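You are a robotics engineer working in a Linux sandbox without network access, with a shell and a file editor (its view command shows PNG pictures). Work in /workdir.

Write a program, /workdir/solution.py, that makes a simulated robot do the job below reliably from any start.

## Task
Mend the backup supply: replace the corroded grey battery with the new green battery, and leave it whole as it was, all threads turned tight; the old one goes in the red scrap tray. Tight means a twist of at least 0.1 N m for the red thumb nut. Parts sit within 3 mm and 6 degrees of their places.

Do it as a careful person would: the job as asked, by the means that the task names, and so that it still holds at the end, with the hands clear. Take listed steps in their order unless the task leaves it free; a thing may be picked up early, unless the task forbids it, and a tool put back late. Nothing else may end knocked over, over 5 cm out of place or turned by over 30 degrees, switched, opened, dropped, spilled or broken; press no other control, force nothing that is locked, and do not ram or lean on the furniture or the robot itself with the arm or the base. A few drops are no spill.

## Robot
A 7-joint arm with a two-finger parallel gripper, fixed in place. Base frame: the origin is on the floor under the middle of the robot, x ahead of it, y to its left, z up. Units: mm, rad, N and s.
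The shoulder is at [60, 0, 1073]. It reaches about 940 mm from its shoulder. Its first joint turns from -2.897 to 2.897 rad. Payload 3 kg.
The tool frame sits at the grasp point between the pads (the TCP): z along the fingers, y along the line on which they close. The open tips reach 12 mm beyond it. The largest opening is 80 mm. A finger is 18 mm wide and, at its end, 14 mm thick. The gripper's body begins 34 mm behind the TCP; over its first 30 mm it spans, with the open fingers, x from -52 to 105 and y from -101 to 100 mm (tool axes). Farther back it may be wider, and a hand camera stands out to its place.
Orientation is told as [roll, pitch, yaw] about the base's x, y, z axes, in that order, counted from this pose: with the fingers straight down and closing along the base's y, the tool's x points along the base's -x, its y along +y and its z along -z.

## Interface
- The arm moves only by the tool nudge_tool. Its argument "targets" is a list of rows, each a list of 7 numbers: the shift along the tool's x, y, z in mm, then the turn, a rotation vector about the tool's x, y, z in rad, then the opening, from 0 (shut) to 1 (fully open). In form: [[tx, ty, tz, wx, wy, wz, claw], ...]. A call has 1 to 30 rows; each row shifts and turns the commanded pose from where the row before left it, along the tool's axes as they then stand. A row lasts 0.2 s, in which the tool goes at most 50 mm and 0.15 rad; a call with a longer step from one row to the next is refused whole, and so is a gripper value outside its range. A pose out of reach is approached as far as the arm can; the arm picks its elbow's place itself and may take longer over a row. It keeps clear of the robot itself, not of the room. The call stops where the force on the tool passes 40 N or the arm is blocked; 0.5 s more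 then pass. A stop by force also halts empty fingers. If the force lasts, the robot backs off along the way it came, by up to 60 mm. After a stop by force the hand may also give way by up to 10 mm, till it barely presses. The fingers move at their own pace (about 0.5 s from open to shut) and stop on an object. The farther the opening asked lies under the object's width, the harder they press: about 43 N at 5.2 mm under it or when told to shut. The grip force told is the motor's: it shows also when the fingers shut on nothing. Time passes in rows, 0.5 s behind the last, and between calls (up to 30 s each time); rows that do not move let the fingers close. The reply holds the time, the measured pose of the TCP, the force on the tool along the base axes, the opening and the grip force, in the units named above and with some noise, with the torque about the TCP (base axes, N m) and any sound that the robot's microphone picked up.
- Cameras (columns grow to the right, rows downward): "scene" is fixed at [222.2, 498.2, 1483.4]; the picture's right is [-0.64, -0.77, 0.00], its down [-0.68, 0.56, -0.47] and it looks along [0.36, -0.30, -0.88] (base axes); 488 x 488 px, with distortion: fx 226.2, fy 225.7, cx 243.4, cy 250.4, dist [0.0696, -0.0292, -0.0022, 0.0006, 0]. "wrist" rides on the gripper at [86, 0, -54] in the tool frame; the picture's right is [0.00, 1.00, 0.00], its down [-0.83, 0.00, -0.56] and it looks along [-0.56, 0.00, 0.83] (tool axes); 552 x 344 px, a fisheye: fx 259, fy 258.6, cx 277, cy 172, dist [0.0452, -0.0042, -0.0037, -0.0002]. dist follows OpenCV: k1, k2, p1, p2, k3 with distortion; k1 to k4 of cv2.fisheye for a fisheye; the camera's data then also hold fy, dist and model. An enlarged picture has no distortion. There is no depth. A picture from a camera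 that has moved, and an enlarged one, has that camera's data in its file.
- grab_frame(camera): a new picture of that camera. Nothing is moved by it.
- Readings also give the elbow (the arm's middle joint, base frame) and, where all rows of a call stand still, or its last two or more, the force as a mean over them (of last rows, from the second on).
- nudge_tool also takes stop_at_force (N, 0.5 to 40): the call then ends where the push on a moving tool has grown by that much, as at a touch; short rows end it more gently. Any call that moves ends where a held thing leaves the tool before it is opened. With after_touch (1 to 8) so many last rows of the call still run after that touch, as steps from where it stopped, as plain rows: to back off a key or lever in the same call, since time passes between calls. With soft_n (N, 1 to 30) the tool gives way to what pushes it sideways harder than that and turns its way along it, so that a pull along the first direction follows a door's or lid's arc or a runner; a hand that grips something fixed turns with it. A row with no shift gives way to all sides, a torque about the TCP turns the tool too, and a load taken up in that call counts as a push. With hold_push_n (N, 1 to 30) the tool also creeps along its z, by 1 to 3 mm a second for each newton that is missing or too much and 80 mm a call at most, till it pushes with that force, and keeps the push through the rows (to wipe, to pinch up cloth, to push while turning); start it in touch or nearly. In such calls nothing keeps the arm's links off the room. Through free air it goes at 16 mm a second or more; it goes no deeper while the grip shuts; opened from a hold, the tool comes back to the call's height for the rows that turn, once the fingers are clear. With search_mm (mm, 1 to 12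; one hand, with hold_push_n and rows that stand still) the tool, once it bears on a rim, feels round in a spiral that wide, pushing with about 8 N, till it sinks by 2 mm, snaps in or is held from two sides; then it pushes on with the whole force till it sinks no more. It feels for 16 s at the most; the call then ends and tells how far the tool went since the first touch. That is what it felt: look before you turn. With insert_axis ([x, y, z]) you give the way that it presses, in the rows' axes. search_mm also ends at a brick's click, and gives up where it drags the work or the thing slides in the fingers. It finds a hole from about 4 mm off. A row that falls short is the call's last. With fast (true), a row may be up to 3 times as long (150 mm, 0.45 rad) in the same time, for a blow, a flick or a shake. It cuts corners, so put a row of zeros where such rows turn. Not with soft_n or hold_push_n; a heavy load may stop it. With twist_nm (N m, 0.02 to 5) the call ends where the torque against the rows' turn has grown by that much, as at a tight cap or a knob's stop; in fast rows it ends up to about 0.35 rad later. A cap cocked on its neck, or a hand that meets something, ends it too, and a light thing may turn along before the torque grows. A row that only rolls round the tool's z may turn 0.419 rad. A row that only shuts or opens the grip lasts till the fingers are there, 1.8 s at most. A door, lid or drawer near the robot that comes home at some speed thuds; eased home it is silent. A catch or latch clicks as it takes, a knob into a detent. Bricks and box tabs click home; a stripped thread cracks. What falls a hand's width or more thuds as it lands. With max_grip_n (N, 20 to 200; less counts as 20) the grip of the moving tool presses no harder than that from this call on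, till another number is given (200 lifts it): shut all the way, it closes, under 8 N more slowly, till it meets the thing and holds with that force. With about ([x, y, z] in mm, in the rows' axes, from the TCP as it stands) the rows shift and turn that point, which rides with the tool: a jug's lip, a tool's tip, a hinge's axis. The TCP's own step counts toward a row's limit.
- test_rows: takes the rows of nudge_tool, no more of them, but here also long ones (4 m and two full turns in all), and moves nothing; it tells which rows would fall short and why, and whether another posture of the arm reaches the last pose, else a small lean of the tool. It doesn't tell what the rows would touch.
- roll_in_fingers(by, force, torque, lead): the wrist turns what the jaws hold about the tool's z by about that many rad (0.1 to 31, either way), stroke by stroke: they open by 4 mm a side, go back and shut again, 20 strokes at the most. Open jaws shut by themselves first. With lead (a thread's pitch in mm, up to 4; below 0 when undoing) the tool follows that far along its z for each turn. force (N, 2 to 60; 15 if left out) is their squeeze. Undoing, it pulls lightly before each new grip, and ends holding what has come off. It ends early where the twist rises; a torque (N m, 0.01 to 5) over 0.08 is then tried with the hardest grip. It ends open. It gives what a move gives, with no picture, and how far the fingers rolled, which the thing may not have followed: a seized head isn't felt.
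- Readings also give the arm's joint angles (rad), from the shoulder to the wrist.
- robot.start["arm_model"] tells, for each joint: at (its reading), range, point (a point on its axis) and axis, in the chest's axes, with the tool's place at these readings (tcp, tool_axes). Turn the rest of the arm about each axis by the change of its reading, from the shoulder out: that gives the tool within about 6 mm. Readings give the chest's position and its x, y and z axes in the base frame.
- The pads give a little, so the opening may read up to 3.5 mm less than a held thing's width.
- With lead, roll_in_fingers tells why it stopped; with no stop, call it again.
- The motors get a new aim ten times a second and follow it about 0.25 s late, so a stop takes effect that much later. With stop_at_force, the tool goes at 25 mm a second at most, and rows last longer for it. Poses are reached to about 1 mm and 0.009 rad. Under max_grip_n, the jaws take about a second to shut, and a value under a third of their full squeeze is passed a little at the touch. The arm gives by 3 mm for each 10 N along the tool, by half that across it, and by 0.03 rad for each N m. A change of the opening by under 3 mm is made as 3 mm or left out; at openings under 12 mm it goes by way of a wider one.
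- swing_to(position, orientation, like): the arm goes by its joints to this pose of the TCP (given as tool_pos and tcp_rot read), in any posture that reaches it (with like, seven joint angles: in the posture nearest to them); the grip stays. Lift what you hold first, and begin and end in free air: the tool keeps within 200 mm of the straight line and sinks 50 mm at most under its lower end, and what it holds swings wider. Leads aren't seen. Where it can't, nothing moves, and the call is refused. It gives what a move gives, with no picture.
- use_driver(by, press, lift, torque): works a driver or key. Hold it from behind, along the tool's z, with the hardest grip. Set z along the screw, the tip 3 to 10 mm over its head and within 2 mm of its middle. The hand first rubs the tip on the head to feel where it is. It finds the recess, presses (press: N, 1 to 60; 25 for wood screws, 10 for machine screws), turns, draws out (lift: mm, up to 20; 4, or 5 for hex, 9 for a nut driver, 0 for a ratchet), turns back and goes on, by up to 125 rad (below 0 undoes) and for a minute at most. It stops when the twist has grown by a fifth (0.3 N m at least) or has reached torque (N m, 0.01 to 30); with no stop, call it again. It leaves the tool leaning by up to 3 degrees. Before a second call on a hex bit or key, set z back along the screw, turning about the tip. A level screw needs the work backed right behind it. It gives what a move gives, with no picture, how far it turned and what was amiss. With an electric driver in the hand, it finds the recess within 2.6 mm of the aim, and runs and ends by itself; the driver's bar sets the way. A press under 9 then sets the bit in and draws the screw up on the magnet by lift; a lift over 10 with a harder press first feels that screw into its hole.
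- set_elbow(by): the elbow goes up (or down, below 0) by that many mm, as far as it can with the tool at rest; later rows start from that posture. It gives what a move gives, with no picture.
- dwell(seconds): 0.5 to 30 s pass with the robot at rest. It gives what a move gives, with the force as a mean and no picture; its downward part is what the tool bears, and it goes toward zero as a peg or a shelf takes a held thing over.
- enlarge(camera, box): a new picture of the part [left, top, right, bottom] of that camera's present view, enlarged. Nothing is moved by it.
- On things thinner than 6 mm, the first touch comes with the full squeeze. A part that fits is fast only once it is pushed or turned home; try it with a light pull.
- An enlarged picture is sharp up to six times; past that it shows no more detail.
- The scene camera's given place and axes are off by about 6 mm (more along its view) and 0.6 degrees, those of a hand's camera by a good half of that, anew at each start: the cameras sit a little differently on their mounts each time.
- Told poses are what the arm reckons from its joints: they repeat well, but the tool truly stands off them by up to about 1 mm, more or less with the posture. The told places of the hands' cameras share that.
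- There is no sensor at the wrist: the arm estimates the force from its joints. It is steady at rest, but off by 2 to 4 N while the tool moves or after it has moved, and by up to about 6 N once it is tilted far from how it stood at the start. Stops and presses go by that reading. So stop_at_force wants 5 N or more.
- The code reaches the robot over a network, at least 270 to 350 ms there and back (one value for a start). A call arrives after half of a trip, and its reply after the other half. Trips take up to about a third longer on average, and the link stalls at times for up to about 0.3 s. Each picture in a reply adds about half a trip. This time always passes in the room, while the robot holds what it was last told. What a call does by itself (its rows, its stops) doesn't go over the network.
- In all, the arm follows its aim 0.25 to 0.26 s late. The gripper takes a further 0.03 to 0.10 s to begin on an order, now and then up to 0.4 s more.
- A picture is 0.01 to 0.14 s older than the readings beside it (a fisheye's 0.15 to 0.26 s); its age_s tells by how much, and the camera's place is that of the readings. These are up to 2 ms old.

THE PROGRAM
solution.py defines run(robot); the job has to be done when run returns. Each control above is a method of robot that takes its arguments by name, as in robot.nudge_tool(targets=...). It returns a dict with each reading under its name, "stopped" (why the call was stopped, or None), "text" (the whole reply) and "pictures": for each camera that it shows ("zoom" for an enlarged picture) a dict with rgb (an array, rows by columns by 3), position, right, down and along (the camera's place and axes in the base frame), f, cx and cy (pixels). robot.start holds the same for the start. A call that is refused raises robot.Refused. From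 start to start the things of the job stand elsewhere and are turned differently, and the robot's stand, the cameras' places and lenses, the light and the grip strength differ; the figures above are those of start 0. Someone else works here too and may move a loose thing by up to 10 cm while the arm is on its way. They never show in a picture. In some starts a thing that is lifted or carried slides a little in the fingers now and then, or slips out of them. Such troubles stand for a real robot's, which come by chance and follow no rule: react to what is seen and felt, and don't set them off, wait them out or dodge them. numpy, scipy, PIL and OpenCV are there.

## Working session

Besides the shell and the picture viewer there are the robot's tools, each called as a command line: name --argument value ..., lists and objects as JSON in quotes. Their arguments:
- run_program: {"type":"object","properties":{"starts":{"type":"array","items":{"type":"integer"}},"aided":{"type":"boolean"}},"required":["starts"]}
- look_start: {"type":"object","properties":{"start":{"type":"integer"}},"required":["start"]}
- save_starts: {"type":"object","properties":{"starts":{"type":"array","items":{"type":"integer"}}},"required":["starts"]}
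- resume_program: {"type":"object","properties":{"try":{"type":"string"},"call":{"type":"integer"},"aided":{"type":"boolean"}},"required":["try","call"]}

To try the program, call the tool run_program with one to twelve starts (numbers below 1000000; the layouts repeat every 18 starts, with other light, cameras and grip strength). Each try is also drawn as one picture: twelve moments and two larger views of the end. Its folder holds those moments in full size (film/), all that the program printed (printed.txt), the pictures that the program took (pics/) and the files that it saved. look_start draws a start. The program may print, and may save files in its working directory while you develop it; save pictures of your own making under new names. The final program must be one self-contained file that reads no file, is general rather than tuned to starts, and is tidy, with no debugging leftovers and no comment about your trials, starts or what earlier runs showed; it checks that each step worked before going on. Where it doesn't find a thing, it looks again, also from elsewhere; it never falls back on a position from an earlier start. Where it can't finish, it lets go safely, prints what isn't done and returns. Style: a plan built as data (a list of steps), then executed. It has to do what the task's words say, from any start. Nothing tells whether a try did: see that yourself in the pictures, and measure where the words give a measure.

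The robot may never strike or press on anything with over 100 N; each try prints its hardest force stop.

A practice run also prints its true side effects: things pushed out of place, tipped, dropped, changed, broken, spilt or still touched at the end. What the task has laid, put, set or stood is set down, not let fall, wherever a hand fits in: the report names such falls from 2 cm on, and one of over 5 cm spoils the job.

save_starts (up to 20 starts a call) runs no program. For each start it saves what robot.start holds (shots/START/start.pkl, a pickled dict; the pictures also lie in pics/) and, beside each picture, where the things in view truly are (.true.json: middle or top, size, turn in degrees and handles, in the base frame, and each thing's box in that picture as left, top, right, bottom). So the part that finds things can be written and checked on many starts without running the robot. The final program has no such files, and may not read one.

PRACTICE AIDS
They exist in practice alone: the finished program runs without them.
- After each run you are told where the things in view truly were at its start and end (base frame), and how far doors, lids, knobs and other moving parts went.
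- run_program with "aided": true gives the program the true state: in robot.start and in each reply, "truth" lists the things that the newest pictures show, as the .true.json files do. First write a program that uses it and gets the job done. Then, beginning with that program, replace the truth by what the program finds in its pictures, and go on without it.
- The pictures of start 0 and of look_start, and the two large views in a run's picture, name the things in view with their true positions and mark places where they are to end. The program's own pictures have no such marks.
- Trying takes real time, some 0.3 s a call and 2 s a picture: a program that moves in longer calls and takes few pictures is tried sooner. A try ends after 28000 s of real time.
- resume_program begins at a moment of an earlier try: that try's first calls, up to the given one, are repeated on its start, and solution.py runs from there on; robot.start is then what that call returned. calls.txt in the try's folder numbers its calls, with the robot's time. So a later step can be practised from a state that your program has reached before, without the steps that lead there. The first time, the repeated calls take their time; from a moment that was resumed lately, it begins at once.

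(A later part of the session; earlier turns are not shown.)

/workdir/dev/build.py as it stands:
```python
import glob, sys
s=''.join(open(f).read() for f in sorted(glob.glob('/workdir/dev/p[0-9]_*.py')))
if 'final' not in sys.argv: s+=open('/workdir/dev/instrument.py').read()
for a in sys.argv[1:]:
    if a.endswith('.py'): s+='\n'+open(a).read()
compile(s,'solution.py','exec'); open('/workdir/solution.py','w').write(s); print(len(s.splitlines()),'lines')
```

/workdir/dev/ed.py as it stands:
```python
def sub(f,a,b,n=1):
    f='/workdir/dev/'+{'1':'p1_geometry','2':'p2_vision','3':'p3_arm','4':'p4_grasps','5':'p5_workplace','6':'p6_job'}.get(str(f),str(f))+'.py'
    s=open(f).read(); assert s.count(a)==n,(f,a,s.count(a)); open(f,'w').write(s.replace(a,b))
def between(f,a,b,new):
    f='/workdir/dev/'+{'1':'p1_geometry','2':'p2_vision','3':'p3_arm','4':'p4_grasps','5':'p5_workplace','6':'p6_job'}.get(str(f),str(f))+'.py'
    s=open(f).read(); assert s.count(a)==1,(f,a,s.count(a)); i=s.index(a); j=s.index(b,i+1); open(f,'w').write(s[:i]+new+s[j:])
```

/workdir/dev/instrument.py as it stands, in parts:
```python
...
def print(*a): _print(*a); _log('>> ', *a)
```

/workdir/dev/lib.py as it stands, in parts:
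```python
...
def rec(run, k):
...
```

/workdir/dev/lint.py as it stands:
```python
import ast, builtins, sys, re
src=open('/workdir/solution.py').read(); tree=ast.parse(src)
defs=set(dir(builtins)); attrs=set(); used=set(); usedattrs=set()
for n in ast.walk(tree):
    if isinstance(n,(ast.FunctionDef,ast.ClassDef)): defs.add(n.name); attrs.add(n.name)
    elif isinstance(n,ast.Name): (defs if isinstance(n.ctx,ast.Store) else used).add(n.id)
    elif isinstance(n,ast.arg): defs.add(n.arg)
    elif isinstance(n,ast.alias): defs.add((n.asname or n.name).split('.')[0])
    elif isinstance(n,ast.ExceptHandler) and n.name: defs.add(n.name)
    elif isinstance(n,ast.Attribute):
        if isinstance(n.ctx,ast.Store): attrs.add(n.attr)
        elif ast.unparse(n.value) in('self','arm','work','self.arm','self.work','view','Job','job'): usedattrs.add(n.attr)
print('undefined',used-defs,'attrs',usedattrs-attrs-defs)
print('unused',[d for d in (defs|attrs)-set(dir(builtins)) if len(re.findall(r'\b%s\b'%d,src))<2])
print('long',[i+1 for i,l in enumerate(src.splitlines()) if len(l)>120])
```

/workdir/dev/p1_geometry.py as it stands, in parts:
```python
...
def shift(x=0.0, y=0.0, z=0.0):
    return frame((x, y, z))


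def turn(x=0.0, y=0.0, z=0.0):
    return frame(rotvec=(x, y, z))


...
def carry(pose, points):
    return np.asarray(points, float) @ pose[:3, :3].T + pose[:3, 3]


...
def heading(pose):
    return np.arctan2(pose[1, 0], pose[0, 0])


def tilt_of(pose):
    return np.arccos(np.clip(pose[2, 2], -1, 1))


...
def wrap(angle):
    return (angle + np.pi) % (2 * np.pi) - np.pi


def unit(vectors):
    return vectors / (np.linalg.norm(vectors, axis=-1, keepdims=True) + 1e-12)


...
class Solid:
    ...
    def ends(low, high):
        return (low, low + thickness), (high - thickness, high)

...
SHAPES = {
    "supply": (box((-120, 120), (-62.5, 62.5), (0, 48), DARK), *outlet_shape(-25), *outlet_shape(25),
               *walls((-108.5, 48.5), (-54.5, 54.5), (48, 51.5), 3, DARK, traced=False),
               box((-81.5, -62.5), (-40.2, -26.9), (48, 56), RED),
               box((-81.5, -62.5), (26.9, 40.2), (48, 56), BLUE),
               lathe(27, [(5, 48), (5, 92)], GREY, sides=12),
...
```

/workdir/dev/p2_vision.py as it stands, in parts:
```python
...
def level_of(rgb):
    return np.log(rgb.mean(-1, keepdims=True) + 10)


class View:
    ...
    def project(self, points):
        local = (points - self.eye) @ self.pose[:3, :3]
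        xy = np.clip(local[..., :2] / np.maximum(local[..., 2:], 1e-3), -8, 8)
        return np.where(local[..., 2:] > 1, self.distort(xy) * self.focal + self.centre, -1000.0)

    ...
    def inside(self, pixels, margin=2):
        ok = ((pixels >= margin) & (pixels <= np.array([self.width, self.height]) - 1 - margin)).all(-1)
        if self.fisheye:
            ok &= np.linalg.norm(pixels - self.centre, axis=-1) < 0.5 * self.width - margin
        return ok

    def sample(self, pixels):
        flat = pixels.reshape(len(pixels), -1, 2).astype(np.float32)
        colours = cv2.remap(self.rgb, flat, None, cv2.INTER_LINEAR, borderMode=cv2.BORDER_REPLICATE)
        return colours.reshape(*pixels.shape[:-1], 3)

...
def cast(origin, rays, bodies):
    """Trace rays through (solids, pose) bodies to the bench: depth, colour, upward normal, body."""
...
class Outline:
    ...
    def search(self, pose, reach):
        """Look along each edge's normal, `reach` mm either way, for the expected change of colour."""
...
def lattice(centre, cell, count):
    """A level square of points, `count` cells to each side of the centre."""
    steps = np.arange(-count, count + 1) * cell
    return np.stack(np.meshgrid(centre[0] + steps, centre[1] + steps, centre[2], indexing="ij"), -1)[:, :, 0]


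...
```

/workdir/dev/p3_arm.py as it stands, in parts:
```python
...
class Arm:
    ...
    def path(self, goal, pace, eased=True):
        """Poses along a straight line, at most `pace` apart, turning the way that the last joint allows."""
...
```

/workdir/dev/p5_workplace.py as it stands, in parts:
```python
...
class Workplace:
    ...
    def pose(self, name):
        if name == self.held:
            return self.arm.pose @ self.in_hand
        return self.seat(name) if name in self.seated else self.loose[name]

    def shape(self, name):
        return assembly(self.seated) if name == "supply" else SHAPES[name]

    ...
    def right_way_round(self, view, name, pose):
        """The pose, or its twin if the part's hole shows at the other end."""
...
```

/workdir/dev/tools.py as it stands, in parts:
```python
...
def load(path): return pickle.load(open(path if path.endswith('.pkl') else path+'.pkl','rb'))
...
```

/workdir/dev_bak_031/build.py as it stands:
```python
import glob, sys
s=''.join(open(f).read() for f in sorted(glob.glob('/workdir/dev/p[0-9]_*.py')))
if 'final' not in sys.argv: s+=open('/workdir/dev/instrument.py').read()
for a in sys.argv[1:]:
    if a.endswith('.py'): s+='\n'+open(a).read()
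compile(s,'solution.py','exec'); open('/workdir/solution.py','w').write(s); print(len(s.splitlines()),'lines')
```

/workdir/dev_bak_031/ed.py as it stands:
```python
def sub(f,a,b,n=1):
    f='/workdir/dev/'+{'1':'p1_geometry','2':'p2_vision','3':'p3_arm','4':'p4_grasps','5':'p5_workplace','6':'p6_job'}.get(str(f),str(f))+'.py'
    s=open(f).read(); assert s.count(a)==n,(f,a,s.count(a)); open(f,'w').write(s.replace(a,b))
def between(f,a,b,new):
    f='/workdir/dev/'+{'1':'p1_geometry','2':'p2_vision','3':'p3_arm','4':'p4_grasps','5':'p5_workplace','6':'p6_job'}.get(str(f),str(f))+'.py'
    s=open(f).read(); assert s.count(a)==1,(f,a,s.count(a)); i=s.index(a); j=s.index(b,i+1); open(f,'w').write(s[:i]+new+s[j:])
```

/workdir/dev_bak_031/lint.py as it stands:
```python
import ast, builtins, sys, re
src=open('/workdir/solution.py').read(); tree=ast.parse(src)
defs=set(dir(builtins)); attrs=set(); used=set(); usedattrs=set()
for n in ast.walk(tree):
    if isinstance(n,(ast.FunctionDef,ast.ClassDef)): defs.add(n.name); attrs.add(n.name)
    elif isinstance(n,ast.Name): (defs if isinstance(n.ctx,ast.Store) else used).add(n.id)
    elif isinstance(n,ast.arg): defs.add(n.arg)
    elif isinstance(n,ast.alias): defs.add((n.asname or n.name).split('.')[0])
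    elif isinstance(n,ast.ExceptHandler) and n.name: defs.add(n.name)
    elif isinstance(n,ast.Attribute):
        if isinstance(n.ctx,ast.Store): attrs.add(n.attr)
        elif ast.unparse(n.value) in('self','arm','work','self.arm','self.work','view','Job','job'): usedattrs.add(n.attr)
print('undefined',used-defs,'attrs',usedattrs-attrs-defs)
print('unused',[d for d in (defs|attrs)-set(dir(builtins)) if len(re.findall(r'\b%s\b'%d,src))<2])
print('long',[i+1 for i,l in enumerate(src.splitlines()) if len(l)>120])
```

View /workdir/pics/m.png

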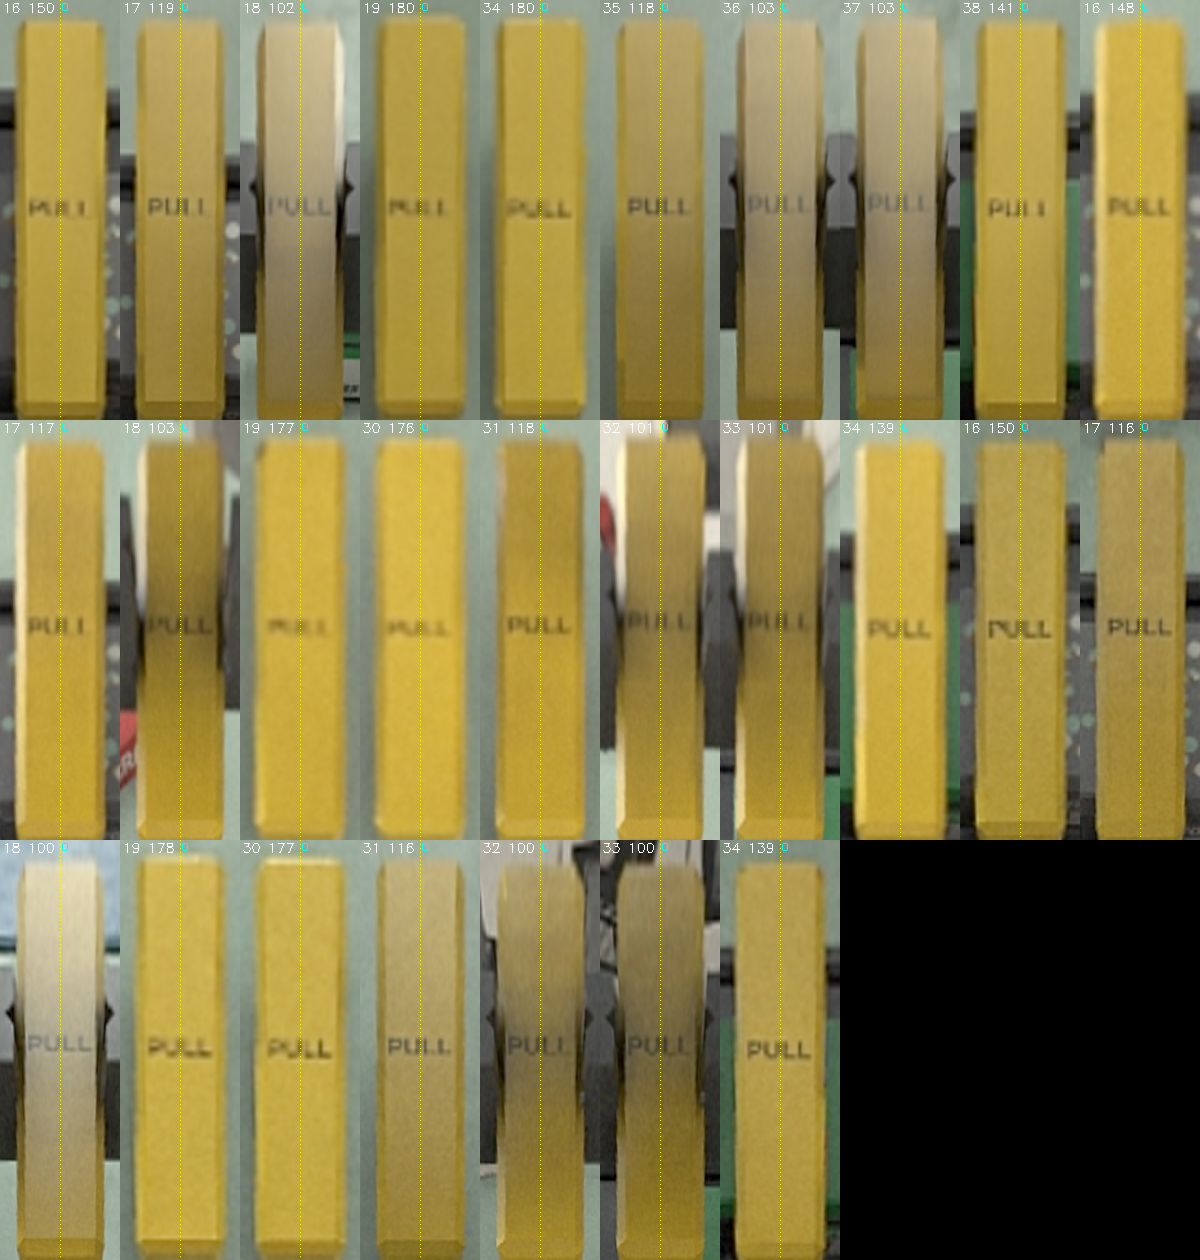

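```bash
cd /workdir && cat > dev/label.py <<'EOF'
exec(open('/workdir/dev/lib.py').read())
import glob,re,pickle,os
items=[]
if not os.path.exists('/tmp/label_items.pkl'):
    for d in sorted(glob.glob('/workdir/runs/02[789]_*')+glob.glob('/workdir/runs/03[123]_*')):
        L=open(d+'/log.txt').read().splitlines(); pic=None; ks=[]
        for l in L:
            m=re.search(r'picture (\d+) wrist',l)
            if m: pic=int(m.group(1))
            if 'match link' in l and pic not in ks: ks.append(pic)
        for k in ks:
            v,b,dd=rec(d,k)
            t=[x for x in dd['truth'] or [] if 'link' in x['name']]
            if 'link' not in b or not t or dd['after']['held']=='link': continue
            p=b['link'][1]; t=t[0]
            if tilt_of(p)>0.3 or t['tilt']>15 or np.linalg.norm(carry(p,(0,0,20.5))-t['centre'])>4: continue
            if abs(wrap(heading(p)-np.radians(t['yaw'])))>1.5: p=p@turn(z=np.pi)
            items.append((d,k,p))
    pickle.dump(items,open('/tmp/label_items.pkl','wb'))
items=pickle.load(open('/tmp/label_items.pkl','rb')); print(len(items))
P=[]
for d,k,p in items:
    v,b,dd=rec(d,k)
    pts=carry(p@shift(z=41),lattice((0,0,0),0.25,32))
    P.append((d,k,np.linalg.norm(v.eye-carry(p,(0,0,41))),level_of(v.sample(v.project(pts)))[...,0], unit(v.eye-carry(p,(0,0,41)))@p[:3,:3]))
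pickle.dump(P,open('/tmp/label_patches.pkl','wb'))
m=np.mean([x[3]-np.median(x[3]) for x in P if x[2]<130],0)
im=cv2.resize(np.clip(255+m.T[::-1]*700,0,255).astype(np.uint8),None,fx=12,fy=12,interpolation=cv2.INTER_CUBIC)
im=np.dstack([im]*3)
for mm in range(-8,9):
    c=int((32+4*mm+0.5)*12); im[::3,c]=(0,0,255) if mm else (255,0,0); im[c,::3]=(0,0,255) if mm else (255,0,0)
cv2.imwrite('/workdir/pics/m.png',im[220:560])
EOF
timeout 560 python3 dev/label.py
```

```text
169
```

View /workdir/pics/m.png

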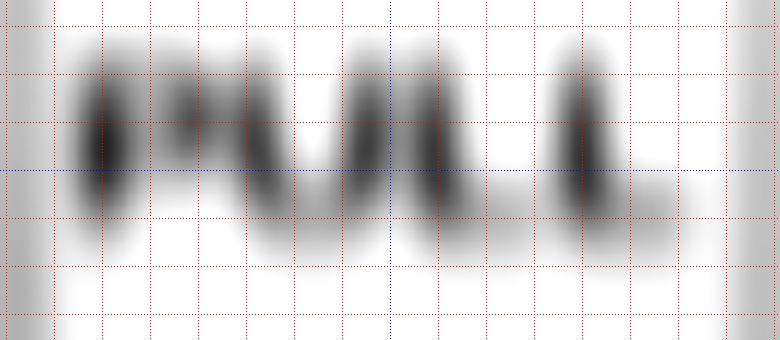

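```bash
cd /workdir && cat > dev/label2.py <<'EOF'
import pickle, numpy as np, cv2
P=pickle.load(open('/tmp/label_patches.pkl','rb'))
LETTERS=[[(-6,-1.4),(-6,1.4),(-4.1,1.4),(-4.1,0),(-6,0)],[(-2.8,1.4),(-2.8,-1.4),(-0.5,-1.4),(-0.5,1.4)],[(1,1.4),(1,-1.4),(2.9,-1.4)],[(4,1.4),(4,-1.4),(5.9,-1.4)]]
for blur in (1.2,1.6,2.0):
  for hw,hh,rx,ry in ((26,10,4,8),(27,12,3,8),(26,10,3,6)):
    T=np.ones((2*hw+1,2*hh+1),np.float32)
    cv2.polylines(T,[np.round(4*np.array(l)[:,::-1]+[hh,hw]).astype(np.int32) for l in LETTERS],False,0); T=cv2.GaussianBlur(T,(0,0),blur)
    R=[]
    for d,k,dist,im,to in P:
        im=im[32-hw-rx:33+hw+rx,32-hh-ry:33+hh+ry].astype(np.float32)
        a,b=(cv2.matchTemplate(np.ascontiguousarray(x),T,cv2.TM_CCOEFF_NORMED).max() for x in (im,im[::-1,::-1]))
        R.append((dist,a,b,to[2]))
    R=np.array(R); df=R[:,1]-R[:,2]
    print(blur,hw,hh,rx,ry,*['| <%d n%d own %.2f diff min %.2f p10 %.2f med %.2f'%(hi,m.sum(),np.median(R[m,1]),df[m].min(),np.percentile(df[m],10),np.median(df[m])) for lo,hi in ((0,130),(130,190),(190,999)) for m in [(R[:,0]>=lo)&(R[:,0]<hi)]])
for i in np.argsort(df)[:10]: print(P[i][0][-12:],P[i][1],R[i].round(2))
EOF
python3 dev/label2.py
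```

```text
1.2 26 10 4 8 | <130 n56 own 0.80 diff min 0.31 p10 0.42 med 0.50 | <190 n100 own 0.68 diff min 0.18 p10 0.25 med 0.33 | <999 n13 own 0.57 diff min 0.11 p10 0.14 med 0.24
1.2 27 12 3 8 | <130 n56 own 0.81 diff min 0.36 p10 0.41 med 0.50 | <190 n100 own 0.70 diff min 0.18 p10 0.25 med 0.31 | <999 n13 own 0.63 diff min 0.11 p10 0.12 med 0.20
1.2 26 10 3 6 | <130 n56 own 0.80 diff min 0.36 p10 0.46 med 0.55 | <190 n100 own 0.68 diff min 0.22 p10 0.29 med 0.37 | <999 n13 own 0.57 diff min 0.12 p10 0.15 med 0.25
1.6 26 10 4 8 | <130 n56 own 0.86 diff min 0.27 p10 0.40 med 0.50 | <190 n100 own 0.78 diff min 0.19 p10 0.27 med 0.38 | <999 n13 own 0.68 diff min 0.11 p10 0.17 med 0.29
1.6 27 12 3 8 | <130 n56 own 0.87 diff min 0.33 p10 0.42 med 0.50 | <190 n100 own 0.81 diff min 0.18 p10 0.27 med 0.35 | <999 n13 own 0.74 diff min 0.11 p10 0.14 med 0.24
1.6 26 10 3 6 | <130 n56 own 0.86 diff min 0.33 p10 0.46 med 0.56 | <190 n100 own 0.78 diff min 0.23 p10 0.32 med 0.42 | <999 n13 own 0.68 diff min 0.13 p10 0.18 med 0.31
2.0 26 10 4 8 | <130 n56 own 0.87 diff min 0.20 p10 0.36 med 0.48 | <190 n100 own 0.84 diff min 0.18 p10 0.28 med 0.40 | <999 n13 own 0.75 diff min 0.10 p10 0.18 med 0.32
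2.0 27 12 3 8 | <130 n56 own 0.89 diff min 0.27 p10 0.37 med 0.46 | <190 n100 own 0.87 diff min 0.17 p10 0.27 med 0.37 | <999 n13 own 0.81 diff min 0.11 p10 0.15 med 0.26
2.0 26 10 3 6 | <130 n56 own 0.87 diff min 0.27 p10 0.43 med 0.56 | <190 n100 own 0.84 diff min 0.22 p10 0.33 med 0.44 | <999 n13 own 0.75 diff min 0.13 p10 0.20 med 0.35
/028_start36 23 [271.45   0.71   0.58   0.86]
/029_start48 58 [307.4    0.66   0.47   0.75]
/031_start54 42 [165.33   0.83   0.6    0.86]
/027_start29 19 [177.17   0.76   0.51   0.86]
/029_start49 55 [212.78   0.85   0.59   0.99]
/029_start51 61 [214.89   0.83   0.57   0.99]
/027_start29 38 [116.38   0.75   0.48   0.68]
/027_start18 30 [179.91   0.85   0.57   0.87]
/027_start29 37 [178.27   0.77   0.48   0.88]
/029_start51 64 [266.13   0.75   0.46   0.86]
```

```bash
cd /workdir && python3 - <<'EOF'
exec(open('/workdir/dev/ed.py').read())
between(1,"# Parts that look alike either way round","PITCH = ",'''# Parts that look alike either way round but for a hole or a label: where that is, and the turn that swaps their ends.
MARKS = {"cover": (shift(57, 0, 47.1), turn(z=np.pi)), "nut": (turn(x=np.pi), shift(z=15) @ turn(x=np.pi)),
         "link": (shift(z=41), turn(z=np.pi))}
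LABEL = ([(-6, -1.4), (-6, 1.4), (-4.1, 1.4), (-4.1, 0), (-6, 0)],  # the strokes of PULL on the link
         [(-2.8, 1.4), (-2.8, -1.4), (-0.5, -1.4), (-0.5, 1.4)],
         [(1, 1.4), (1, -1.4), (2.9, -1.4)],
         [(4, 1.4), (4, -1.4), (5.9, -1.4)])
''')
between(2,"def sign_of_hole","def unexplained",'''def levels_on(view, face, spots, bodies):
    """The brightness at these spots of a face; None where they are hidden or seen too much aslant."""
    points = carry(face, spots)
    rays, pixels = unit(points - view.eye), view.project(points)
    open_to_view = cast(view.eye, rays, bodies)[0] > np.linalg.norm(points - view.eye, axis=1) - 1.5
    if -rays[0] @ face[:3, 2] < 0.35 or not (open_to_view & view.inside(pixels)).all():
        return None
    return level_of(view.sample(pixels))[:, 0]


def sign_of_hole(view, mouth, bodies):
    """Above zero where a picture shows a dark hole at this pose, below where it shows none, zero if it is hidden."""
    angles = np.arange(8) * np.pi / 4
    level = levels_on(view, mouth, [(0, 0, 0), *zip(5.5 * np.cos(angles), 5.5 * np.sin(angles), np.zeros(8))], bodies)
    return 0.0 if level is None else max(np.median(level[1:]) - level[0], 0) - 0.25


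def sign_of_label(view, face, bodies):
    """Above zero by how well a picture shows the link's label at this pose."""
    spots = lattice((0, 0, 0), 0.25, 29)[:, 13:-13]
    level = levels_on(view, face, spots.reshape(-1, 3), bodies)
    if level is None:
        return 0.0
    label = np.ones((53, 21), np.float32)
    cv2.polylines(label, [np.round(4 * np.fliplr(strokes) + (10, 26)).astype(np.int32) for strokes in LABEL], False, 0)
    score = cv2.matchTemplate(level.reshape(spots.shape[:2]), cv2.GaussianBlur(label, (0, 0), 1.6), cv2.TM_CCOEFF_NORMED)
    return max(score.max() - 0.45, 0)


''')
between(5,"    def right_way_round","    def spot",'''    def right_way_round(self, view, name, pose):
        """The pose, or its twin if the part's hole or label shows that it lies the other way round."""
        if name not in MARKS:
            return pose
        (place, swap), sign = MARKS[name], sign_of_label if name == "link" else sign_of_hole
        bodies = [(SHAPES[name], pose)] + self.bodies(but=name) + view.hand
        own, twin = (sign(view, way @ place, bodies) for way in (pose, pose @ swap))
        return pose @ swap if twin > own + 0.15 else pose

''')
EOF
sed -n '/^# Parts that look alike/,/^TRAY_INSIDE/p' dev/p1_geometry.py; grep -n "HOLES" dev/*.py | head
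cat > dev/label3.py <<'EOF'
exec(open('/workdir/dev/lib.py').read())
import glob,re,pickle,os
R=[]
for d in sorted(glob.glob('/workdir/runs/02[789]_*')+glob.glob('/workdir/runs/03[123]_*')):
    L=open(d+'/log.txt').read().splitlines(); pic=None; ks=[]
    for l in L:
        m=re.search(r'picture (\d+) wrist',l)
        if m: pic=int(m.group(1))
        if 'match link' in l and pic not in ks: ks.append(pic)
    for k in ks:
        v,b,dd=rec(d,k)
        t=[x for x in dd['truth'] or [] if 'link' in x['name']]
        if 'link' not in b or not t or dd['after']['held']=='link': continue
        p=b['link'][1]; t=t[0]; up=tilt_of(p)<0.3 and t['tilt']<15
        if up and abs(wrap(heading(p)-np.radians(t['yaw'])))>1.5: p=p@turn(z=np.pi)
        bodies=[(SHAPES['link'],p)]+[x for n,x in b.items() if n!='link']+v.hand
        own,twin=(sign_of_label(v,w@MARKS['link'][0],bodies) for w in (p,p@turn(z=np.pi)))
        R.append((up,own,twin,np.linalg.norm(v.eye-p[:3,3])))
        if not up and max(own,twin)>0 or up and own<twin+0.15: print(d[-11:],k,np.round(R[-1],2))
R=np.array(R); print(len(R),R[:,0].sum(),((R[:,1]>R[:,2]+0.15)&(R[:,0]>0)).sum())
EOF
timeout 560 python3 dev/label3.py
```

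```text
# Parts that look alike either way round but for a hole or a label: where that is, and the turn that swaps their ends.
MARKS = {"cover": (shift(57, 0, 47.1), turn(z=np.pi)), "nut": (turn(x=np.pi), shift(z=15) @ turn(x=np.pi)),
         "link": (shift(z=41), turn(z=np.pi))}
LABEL = ([(-6, -1.4), (-6, 1.4), (-4.1, 1.4), (-4.1, 0), (-6, 0)],  # the strokes of PULL on the link
         [(-2.8, 1.4), (-2.8, -1.4), (-0.5, -1.4), (-0.5, 1.4)],
         [(1, 1.4), (1, -1.4), (2.9, -1.4)],
         [(4, 1.4), (4, -1.4), (5.9, -1.4)])
PITCH = 1.0  # of the stud's thread
TRAY_INSIDE = np.array([61.0, 76.0])
028_start36 23 [1.0000e+00 2.0000e-01 7.0000e-02 3.0749e+02]
028_start39 22 [0.0000e+00 1.8000e-01 0.0000e+00 2.1429e+02]
028_start39 23 [  0.     0.3    0.   182.19]
028_start39 24 [  0.     0.41   0.   183.12]
028_start39 25 [  0.     0.42   0.   148.8 ]
028_start41 51 [1.0000e+00 9.0000e-02 0.0000e+00 3.3887e+02]
028_start42 82 [  0.     0.32   0.   218.06]
028_start42 83 [  0.     0.47   0.   159.81]
029_start48 58 [1.0000e+00 1.5000e-01 0.0000e+00 3.3936e+02]
029_start49 52 [  0.     0.3    0.   211.75]
029_start49 53 [  0.     0.44   0.   149.6 ]
029_start51 51 [  0.     0.28   0.   210.26]
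029_start51 52 [  0.     0.49   0.   154.58]
029_start51 58 [  0.     0.37   0.   212.63]
029_start51 59 [  0.     0.47   0.   152.4 ]
031_start52 40 [1.0000e+00 1.5000e-01 0.0000e+00 3.2513e+02]
031_start54 38 [  0.     0.31   0.   196.23]
031_start54 39 [  0.     0.42   0.   145.8 ]
031_start55 62 [  0.     0.     0.23 212.44]
031_start55 63 [  0.     0.     0.45 155.62]
350 170.0 166
```

```bash
cd /workdir && cat dev/drops.py; python3 dev/build.py final && python3 dev/lint.py
```

```text
# ================================================================ DEV ONLY: lets go of parts on purpose, to practise recovery
_D = dict(rng=None, plan=None, count=collections.Counter(), odds={'nut': 0.8, 'link': 0.8, 'cover': 0.6, 'old battery': 0.7, 'new battery': 0.7})
_go = Arm.go
def _go_drop(self, poses):
    job = _S['job']; w = job.work
    if _D['rng'] is None: _D['rng'] = np.random.default_rng(int(abs(self.robot.start['tool_pos'][1]) * 1000 + self.robot.start['pictures']['wrist']['rgb'].sum() % 1000))
    rng = _D['rng']; key = (w.held, _S.get('title'))
    length = np.linalg.norm(poses[-1][:3, 3] - self.pose[:3, 3]); flat = np.linalg.norm(poses[-1][:2, 3] - self.pose[:2, 3])
    if not w.held or length < 50 or len(poses) < 5 or _D['count'][key] or rng.random() > _D['odds'][w.held] * (1 if flat > 70 else 0.25):
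        return _go(self, poses)
    _D['count'][key] += 1
    k = int(rng.integers(1, len(poses)))
    if k > 20: _go(self, poses[:k - 10]); poses = poses[k - 10:]; k = 10
    poses = (poses + [poses[-1]] * 3)[:k + 3]
    steps = [inverse(a) @ b for a, b in zip([self.pose] + poses, poses)]
    rows = [[*s[:3, 3], *rotvec_of(s), 0 if i < k - 1 else (self.width + 14) / 80] for i, s in enumerate(steps)]
    _log(f'>>  DROP {w.held} at {_p(poses[k] @ w.in_hand)} in supply {_p(inverse(w.loose["supply"]) @ poses[k] @ w.in_hand)}')
    self.call('nudge_tool', targets=np.array(rows).tolist())
    self.grip(0)
    raise Trouble('the part has slipped out of the fingers')
Arm.go = _go_drop
1673 lines
undefined set() attrs set()
unused []
long [614]
```

```bash
cd /workdir && python3 - <<'EOF'
exec(open('/workdir/dev/ed.py').read())
sub(2,'''    score = cv2.matchTemplate(level.reshape(spots.shape[:2]), cv2.GaussianBlur(label, (0, 0), 1.6), cv2.TM_CCOEFF_NORMED)
    return max(score.max() - 0.45, 0)
''','''    label = cv2.GaussianBlur(label, (0, 0), 1.6)
    return max(cv2.matchTemplate(level.reshape(spots.shape[:2]), label, cv2.TM_CCOEFF_NORMED).max() - 0.45, 0)
''')
EOF
python3 dev/build.py final && python3 dev/lint.py && sed -e "s/odds={.*})/odds={'nut': 0.3, 'link': 1.0, 'cover': 0.2, 'old battery': 0.9, 'new battery': 0.2})/" dev/drops.py > dev/drops_link.py && python3 dev/build.py && timeout 280 python3 dev/fake.py 5 slip:link:1:0 | tail -3; python3 dev/build.py dev/drops_link.py
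```

```text
1673 lines
undefined set() attrs set()
unused []
long []
1754 lines
Tried to pull out the link, but the part has slipped out of the fingers.
Done: the new battery is in, the supply is closed, and the old battery is in the scrap tray.
5 calls 192 cpu 43 {'cover': np.float64(0.2), 'nut': np.float64(0.3), 'link': np.float64(0.0), 'old battery': np.float64(362.2), 'new battery': np.float64(0.1)} 38.0 {'nut': 2, 'cover': 2, 'link': 2, 'old battery': 1, 'new battery': 2}
1777 lines
```

run_program --starts '[72,73,74,75,76,77,78,79]' --aided true

```text
start 72: the program ran to its end; ended at 385 s after 86 calls; force stops 0; side effects: none; picture: runs/035_start72/film.png
truly, at the start (base frame, mm): small backup supply middle [617.0, 304.0, 791.0], turned -85.0 degrees; new green battery middle [463.0, 614.0, 766.0], turned -69.0 degrees; battery cover middle [615.0, 334.0, 820.0], turned -85.0 degrees; red thumb nut middle [619.0, 277.0, 842.0], turned -85.0 degrees; red scrap tray top [891.0, 212.0, 744.0], turned 135.0 degrees
truly, at the end (base frame, mm): small backup supply middle [617.0, 304.0, 791.0], turned -85.0 degrees; new green battery middle [463.0, 614.0, 766.0], turned -69.0 degrees; battery cover middle [400.0, 380.0, 772.0], turned -90.0 degrees; yellow battery link middle [579.0, 440.0, 760.0], turned -84.0 degrees; red thumb nut middle [721.0, 79.0, 747.0], turned -46.0 degrees; corroded grey battery middle [614.0, 344.0, 786.0], turned -85.0 degrees; red scrap tray top [891.0, 212.0, 744.0], turned 135.0 degrees; blue key switch middle [308.0, 654.0, 752.0], turned -45.0 degrees; green play keycap middle [354.0, 700.0, 745.0], turned -45.0 degrees; plain silver knob middle [396.0, 742.0, 748.0], turned -45.0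 degrees; leaflet middle [961.0, 441.0, 873.0], turned -42.0 degrees; red key switch middle [276.0, 686.0, 752.0], turned -45.0 degrees; grey skip keycap middle [322.0, 732.0, 745.0], turned -45.0 degrees
Tried to pull out the link, but the part has slipped out of the fingers.
Tried to pull out the link, but the fingers cannot get at the link.
Tried to pull out the link, but the fingers cannot get at the link.
Tried to pull out the link, but the fingers cannot get at the link.
Tried to pull out the link, but the fingers cannot get at the link.
Tried to pull out the link, but the fingers cannot get at the link.
Not done: pull out the link; put the old battery in the scrap tray; put the new battery in; plug the link in; put the cover on; turn the thumb nut on tight; make sure of the old battery in the tray; take the hand clear.

start 73: the program ran to its end; ended at 1932 s after 616 calls; force stops 0; side effects: none; picture: runs/035_start73/film.png
truly, at the start (base frame, mm): small backup supply middle [274.0, 480.0, 791.0], turned -40.0 degrees; new green battery middle [274.0, 804.0, 766.0], turned 163.0 degrees; battery cover middle [251.0, 500.0, 820.0], turned -40.0 degrees; red thumb nut middle [295.0, 463.0, 842.0], turned -40.0 degrees; red scrap tray top [643.0, 460.0, 744.0], turned 135.0 degrees; red scrap tray middle [643.0, 460.0, 752.0], turned -45.0 degrees
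truly, at the end (base frame, mm): small backup supply middle [274.0, 480.0, 791.0], turned -40.0 degrees; battery cover middle [251.0, 499.0, 820.0], turned -40.0 degrees; red thumb nut middle [294.0, 463.0, 842.0], turned -168.0 degrees; corroded grey battery middle [645.0, 460.0, 770.0], turned -45.0 degrees; red scrap tray top [643.0, 460.0, 744.0], turned 135.0 degrees; red scrap tray middle [643.0, 460.0, 752.0], turned -45.0 degrees
Tried to undo the thumb nut and set it aside, but the part has slipped out of the fingers.
Tried to pull out the link, but the part has slipped out of the fingers.
Tried to pull out the link, but the part has slipped out of the fingers.
Tried to put the old battery in the scrap tray, but the part has slipped out of the fingers.
Tried to put the old battery in the scrap tray, but the part has slipped out of the fingers.
Tried to put the old battery in the scrap tray, but the part has slipped out of the fingers.
Tried to plug the link in, but the part has slipped out of the fingers.
Tried to turn the thumb nut on tight, but the part has slipped out of the fingers.
Tried to turn the thumb nut on tight, but the part has slipped out of the fingers.
Tried to turn the thumb nut on tight, but the part has slipped out of the fingers.
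Tried to turn the thumb nut on tight, but the part has slipped out of the fingers.
Done: the new battery is in, the supply is closed, and the old battery is in the scrap tray.

start 74: the program ran to its end; ended at 1162 s after 364 calls; force stops 0; side effects: none; picture: runs/035_start74/film.png
truly, at the start (base frame, mm): small backup supply middle [513.0, 428.0, 791.0], turned -33.0 degrees; new green battery middle [460.0, 721.0, 766.0], turned -32.0 degrees; battery cover middle [487.0, 444.0, 820.0], turned -33.0 degrees; red thumb nut middle [535.0, 413.0, 842.0], turned -33.0 degrees; red scrap tray top [785.0, 247.0, 744.0], turned 135.0 degrees; red scrap tray middle [785.0, 247.0, 752.0], turned -45.0 degrees
truly, at the end (base frame, mm): small backup supply middle [512.0, 427.0, 791.0], turned -33.0 degrees; battery cover middle [488.0, 444.0, 820.0], turned -33.0 degrees; red thumb nut middle [535.0, 413.0, 842.0], turned -42.0 degrees; corroded grey battery middle [789.0, 246.0, 770.0], turned 74.0 degrees; red scrap tray top [787.0, 245.0, 744.0], turned 134.0 degrees; red scrap tray middle [787.0, 245.0, 752.0], turned -46.0 degrees; leaflet middle [846.0, 545.0, 873.0], turned -44.0 degrees
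Tried to pull out the link, but the part has slipped out of the fingers.
Tried to put the old battery in the scrap tray, but the part has slipped out of the fingers.
Tried to put the new battery in, but the part has slipped out of the fingers.
Tried to put the new battery in, but the part has slipped out of the fingers.
Tried to plug the link in, but the part has slipped out of the fingers.
Tried to plug the link in, but the part has slipped out of the fingers.
Done: the new battery is in, the supply is closed, and the old battery is in the scrap tray.

start 75: the program ran to its end; ended at 1065 s after 305 calls; force stops 0; side effects: none; picture: runs/035_start75/film.png
truly, at the start (base frame, mm): small backup supply middle [437.0, -153.0, 791.0], turned -97.0 degrees; new green battery middle [608.0, 52.0, 766.0], turned -53.0 degrees; battery cover middle [440.0, -124.0, 820.0], turned -97.0 degrees; red thumb nut middle [433.0, -180.0, 842.0], turned -97.0 degrees; red scrap tray top [622.0, -307.0, 744.0], turned 18.0 degrees; red scrap tray middle [622.0, -307.0, 752.0], turned -162.0 degrees
truly, at the end (base frame, mm): small backup supply middle [436.0, -153.0, 791.0], turned -97.0 degrees; battery cover middle [440.0, -123.0, 820.0], turned -97.0 degrees; red thumb nut middle [433.0, -180.0, 842.0], turned -99.0 degrees; corroded grey battery middle [621.0, -307.0, 770.0], turned 123.0 degrees; red scrap tray middle [622.0, -307.0, 752.0], turned -162.0 degrees
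Tried to pull out the link, but the part has slipped out of the fingers.
Tried to plug the link in, but the part has slipped out of the fingers.
Tried to put the cover on, but the part has slipped out of the fingers.
Tried to turn the thumb nut on tight, but the part has slipped out of the fingers.
Done: the new battery is in, the supply is closed, and the old battery is in the scrap tray.

start 76: the program ran to its end; ended at 1207 s after 391 calls; force stops 0; side effects: none; picture: runs/035_start76/film.png
truly, at the start (base frame, mm): small backup supply middle [469.0, 354.0, 791.0], turned -54.0 degrees; new green battery middle [578.0, 532.0, 766.0], turned -64.0 degrees; battery cover middle [451.0, 378.0, 820.0], turned -54.0 degrees; red thumb nut middle [485.0, 332.0, 842.0], turned -54.0 degrees; red scrap tray top [750.0, 283.0, 744.0], turned 135.0 degrees
truly, at the end (base frame, mm): small backup supply middle [468.0, 353.0, 791.0], turned -55.0 degrees; battery cover middle [451.0, 378.0, 820.0], turned -55.0 degrees; red thumb nut middle [483.0, 331.0, 842.0], turned 5.0 degrees; corroded grey battery middle [750.0, 282.0, 770.0], turned 15.0 degrees; red scrap tray top [750.0, 283.0, 744.0], turned 135.0 degrees; red scrap tray middle [750.0, 283.0, 752.0], turned -45.0 degrees
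Tried to undo the thumb nut and set it aside, but the part has slipped out of the fingers.
Tried to lift off the cover, but the part has slipped out of the fingers.
Tried to pull out the link, but the part has slipped out of the fingers.
Tried to plug the link in, but the part has slipped out of the fingers.
Tried to turn the thumb nut on tight, but the part has slipped out of the fingers.
Done: the new battery is in, the supply is closed, and the old battery is in the scrap tray.

start 77: the program ran to its end; ended at 1771 s after 506 calls; force stops 0; side effects: wups cover on the floor; picture: runs/035_start77/film.png
truly, at the start (base frame, mm): small backup supply middle [564.0, 380.0, 791.0], turned -46.0 degrees; new green battery middle [633.0, 548.0, 766.0], turned 176.0 degrees; battery cover middle [543.0, 401.0, 820.0], turned -46.0 degrees; red thumb nut middle [583.0, 360.0, 842.0], turned -46.0 degrees; red scrap tray top [891.0, 283.0, 744.0], turned 135.0 degrees; blue key switch middle [308.0, 725.0, 752.0], turned -45.0 degrees; red key switch middle [276.0, 757.0, 752.0], turned -45.0 degrees; yellow key switch middle [244.0, 788.0, 752.0], turned -45.0 degrees; brown key switch middle [212.0, 820.0, 752.0], turned -45.0 degrees
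truly, at the end (base frame, mm): small backup supply middle [564.0, 380.0, 791.0], turned -46.0 degrees; new green battery middle [536.0, 408.0, 786.0], turned -46.0 degrees; battery cover middle [674.0, -644.0, 33.0], turned -90.0 degrees; yellow battery link middle [514.0, 431.0, 809.0], turned -46.0 degrees; red thumb nut middle [719.0, 180.0, 747.0], turned -16.0 degrees; corroded grey battery middle [880.0, 285.0, 770.0], turned 29.0 degrees; red scrap tray top [891.0, 283.0, 744.0], turned 135.0 degrees; red scrap tray middle [891.0, 283.0, 752.0], turned -45.0 degrees; leaflet middle [913.0, 621.0, 873.0], turned -33.0 degrees
Tried to pull out the link, but the part has slipped out of the fingers.
Tried to put the old battery in the scrap tray, but the part has slipped out of the fingers.
Tried to plug the link in, but the part has slipped out of the fingers.
Tried to put the cover on, but the part has slipped out of the fingers.
Tried to put the cover on, but the fingers do not get round the cover.
Tried to put the cover on, but the fingers do not get round the cover.
Tried to put the cover on, but the fingers do not get round the cover.
Tried to put the cover on, but the fingers do not get round the cover.
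Tried to put the cover on, but the fingers do not get round the cover.
Not done: put the cover on; turn the thumb nut on tight; make sure of the old battery in the tray; take the hand clear.

start 78: the program ran to its end; ended at 1510 s after 453 calls; force stops 0; side effects: none; picture: runs/035_start78/film.png
truly, at the start (base frame, mm): small backup supply middle [494.0, -168.0, 791.0], turned -94.0 degrees; new green battery middle [702.0, 64.0, 766.0], turned 132.0 degrees; battery cover middle [497.0, -138.0, 820.0], turned -94.0 degrees; red thumb nut middle [492.0, -195.0, 842.0], turned -94.0 degrees; red scrap tray top [680.0, -430.0, 744.0], turned 90.0 degrees
truly, at the end (base frame, mm): small backup supply middle [493.0, -167.0, 791.0], turned -95.0 degrees; battery cover middle [496.0, -137.0, 820.0], turned -95.0 degrees; red thumb nut middle [491.0, -194.0, 842.0], turned 24.0 degrees; corroded grey battery middle [681.0, -431.0, 770.0], turned 45.0 degrees; red scrap tray top [680.0, -430.0, 744.0], turned 90.0 degrees; red scrap tray middle [680.0, -430.0, 752.0], turned -90.0 degrees
Tried to undo the thumb nut and set it aside, but the part has slipped out of the fingers.
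Tried to pull out the link, but the part has slipped out of the fingers.
Tried to put the old battery in the scrap tray, but the part has slipped out of the fingers.
Tried to put the old battery in the scrap tray, but the check does not bear it out.
Tried to put the new battery in, but the part has slipped out of the fingers.
Tried to plug the link in, but the part has slipped out of the fingers.
Tried to put the cover on, but the part has slipped out of the fingers.
Done: the new battery is in, the supply is closed, and the old battery is in the scrap tray.

start 79: the program ran to its end; ended at 1979 s after 427 calls; force stops 0; side effects: none; picture: runs/035_start79/film.png
truly, at the start (base frame, mm): small backup supply middle [504.0, -148.0, 791.0], turned -82.0 degrees; new green battery middle [709.0, 119.0, 766.0], turned 89.0 degrees; battery cover middle [500.0, -118.0, 820.0], turned -82.0 degrees; red thumb nut middle [508.0, -174.0, 842.0], turned -82.0 degrees; red scrap tray top [630.0, -430.0, 744.0], turned 90.0 degrees; blue key switch middle [530.0, 295.0, 752.0], turned -90.0 degrees; red key switch middle [530.0, 340.0, 752.0], turned -90.0 degrees; green play keycap middle [595.0, 295.0, 745.0], turned -90.0 degrees
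truly, at the end (base frame, mm): small backup supply middle [504.0, -147.0, 791.0], turned -83.0 degrees; new green battery middle [498.0, -107.0, 786.0], turned -83.0 degrees; battery cover middle [508.0, -172.0, 832.0], turned -79.0 degrees; yellow battery link middle [494.0, -75.0, 809.0], turned -82.0 degrees; red thumb nut middle [689.0, -78.0, 749.0], turned -32.0 degrees; corroded grey battery middle [631.0, -429.0, 770.0], turned -180.0 degrees; red scrap tray top [630.0, -430.0, 744.0], turned 90.0 degrees; blue key switch middle [530.0, 295.0, 752.0], turned -90.0 degrees; red key switch middle [530.0, 340.0, 752.0], turned -90.0 degrees; green play keycap middle [595.0, 295.0, 745.0], turned -90.0 degrees; yellow key switch middle [530.0, 385.0, 752.0], turned -90.0 degrees
Tried to undo the thumb nut and set it aside, but the part has slipped out of the fingers.
Tried to pull out the link, but the part has slipped out of the fingers.
Tried to put the old battery in the scrap tray, but the part has slipped out of the fingers.
Tried to plug the link in, but the part has slipped out of the fingers.
Tried to put the cover on, but the part has slipped out of the fingers.
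Tried to put the cover on, but the fingers do not get round the cover.
Tried to put the cover on, but the fingers do not get round the cover.
Tried to put the cover on, but the fingers do not get round the cover.
Tried to put the cover on, but the arm cannot get there.
Tried to put the cover on, but the arm cannot get there.
Not done: put the cover on; turn the thumb nut on tight; make sure of the old battery in the tray; take the hand clear.
```

```bash
cd /workdir; cat dev/ev.py | head -30; python3 dev/ev.py 035 72 64 90 | cut -c1-240
```

```text
"""ev.py RUN START [from_call to_call] [a]: key events only; 'a' also lists the moves"""
import sys,re,glob
run,st=sys.argv[1:3]; lo,hi=(int(sys.argv[3]),int(sys.argv[4])) if len(sys.argv)>4 else (0,9999); al='a' in sys.argv[5:]
L=open(glob.glob(f'/workdir/runs/{int(run):03d}_start{st}')[0]+'/log.txt').read().splitlines(); n=0; best=None; pic=''
def flush():
    global best
    if best: print('  ',pic,best[1][:135]); best=None
for l in L:
    m=re.match(r'\s+#(\d+) ',l)
    if m: n=int(m[1])
    if not lo<=n<=hi: continue
    s=l.strip()
    if s.startswith('match'):
        q=float(re.search(r' q (\S+)',s)[1]); s=re.sub(r' sups \S+| moved \S+| \(\S+s\)|match |reach ','',s)
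        if best is None or q>best[0]: best=(q,s)
        continue
    if s.startswith('spot'): 
        flush(); print('   ',s[:90]); continue
    flush()
    if 'picture' in s[:16]: pic='#%d p%s'%(n,s.split()[2]); continue
    if m:
        s=re.sub(r"\{'mean force.*| M\[[^]]*\]| j357 \[[^]]*\]|'| t\d+\.\d|, .sum.: \[[^]]*\]",'',s).replace(',','').replace('stop_at_force','saf')
        if al or re.search('stopped|reach|heard|TOUCH|hold_push',s): print('  ',s[:170])
    elif s and not s.startswith('!!'): print(('' if s[0] in '=>' else '    ')+(pic+' ' if s.startswith('held') else '')+s[:160])
flush()
   #67 nudge {n: 12 o: 0} -> [610.9 376.4 842.6] [0.0 0.003 0.082] F[-1.7 0.9 -0.5] w17.3  {heard: pop}
    parking link [600.0 520.0 740.0|0.0 0.0 -90.0] room 90 (0.1s)
>>  DROP link at [602.2 491.5 872.1|-0.0 -0.0 -89.1] in supply [-187.7 0.4 132.1|0.0 -0.0 -3.7]
   #69 nudge {n: 7 o: 31} -> [599.0 519.8 910.6] [0.005 0.0 0.0] F[-1.6 1.6 -0.5] w31.3  {heard: thud}
>>  Tried to pull out the link, but the part has slipped out of the fingers.
   #73 p18 link 4.0 q 0.73 [578.5 441.1 737.5|-2.4 -1.2 -83.6] err 0.3 1.6 -2.0 yaw 0.4 tilt 0
== pull out the link (call 73, t 336.9)
>>  Tried to pull out the link, but the fingers cannot get at the link.
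   #75 p19 link 4.0 q 0.96 [578.7 440.9 740.0|0.0 0.0 -83.8] err -0.3 0.9 0.5 yaw 0.2 tilt 0
== pull out the link (call 75, t 346.1)
>>  Tried to pull out the link, but the fingers cannot get at the link.
   #78 p20 link 4.0 q 0.92 [578.2 440.5 740.0|0.0 -0.0 -83.5] err -0.8 0.5 0.5 yaw 0.5 tilt 0
== pull out the link (call 78, t 357.4)
>>  Tried to pull out the link, but the fingers cannot get at the link.
   #82 p21 link 4.0 q 0.93 [578.9 441.1 740.0|0.0 -0.0 -84.0] err -0.1 1.1 0.5 yaw -0.0 tilt 0
== pull out the link (call 82, t 372.6)
>>  Tried to pull out the link, but the fingers cannot get at the link.
   #86 p22 link 4.0 q 0.95 [578.4 440.5 740.0|0.0 -0.0 -83.8] err -0.6 0.5 0.5 yaw 0.2 tilt 0
== pull out the link (call 86, t 384.8)
>>  Tried to pull out the link, but the fingers cannot get at the link.
>>  Not done: pull out the link; put the old battery in the scrap tray; put the new battery in; plug the link in; put the cover on; turn the thumb nut on tight;
```

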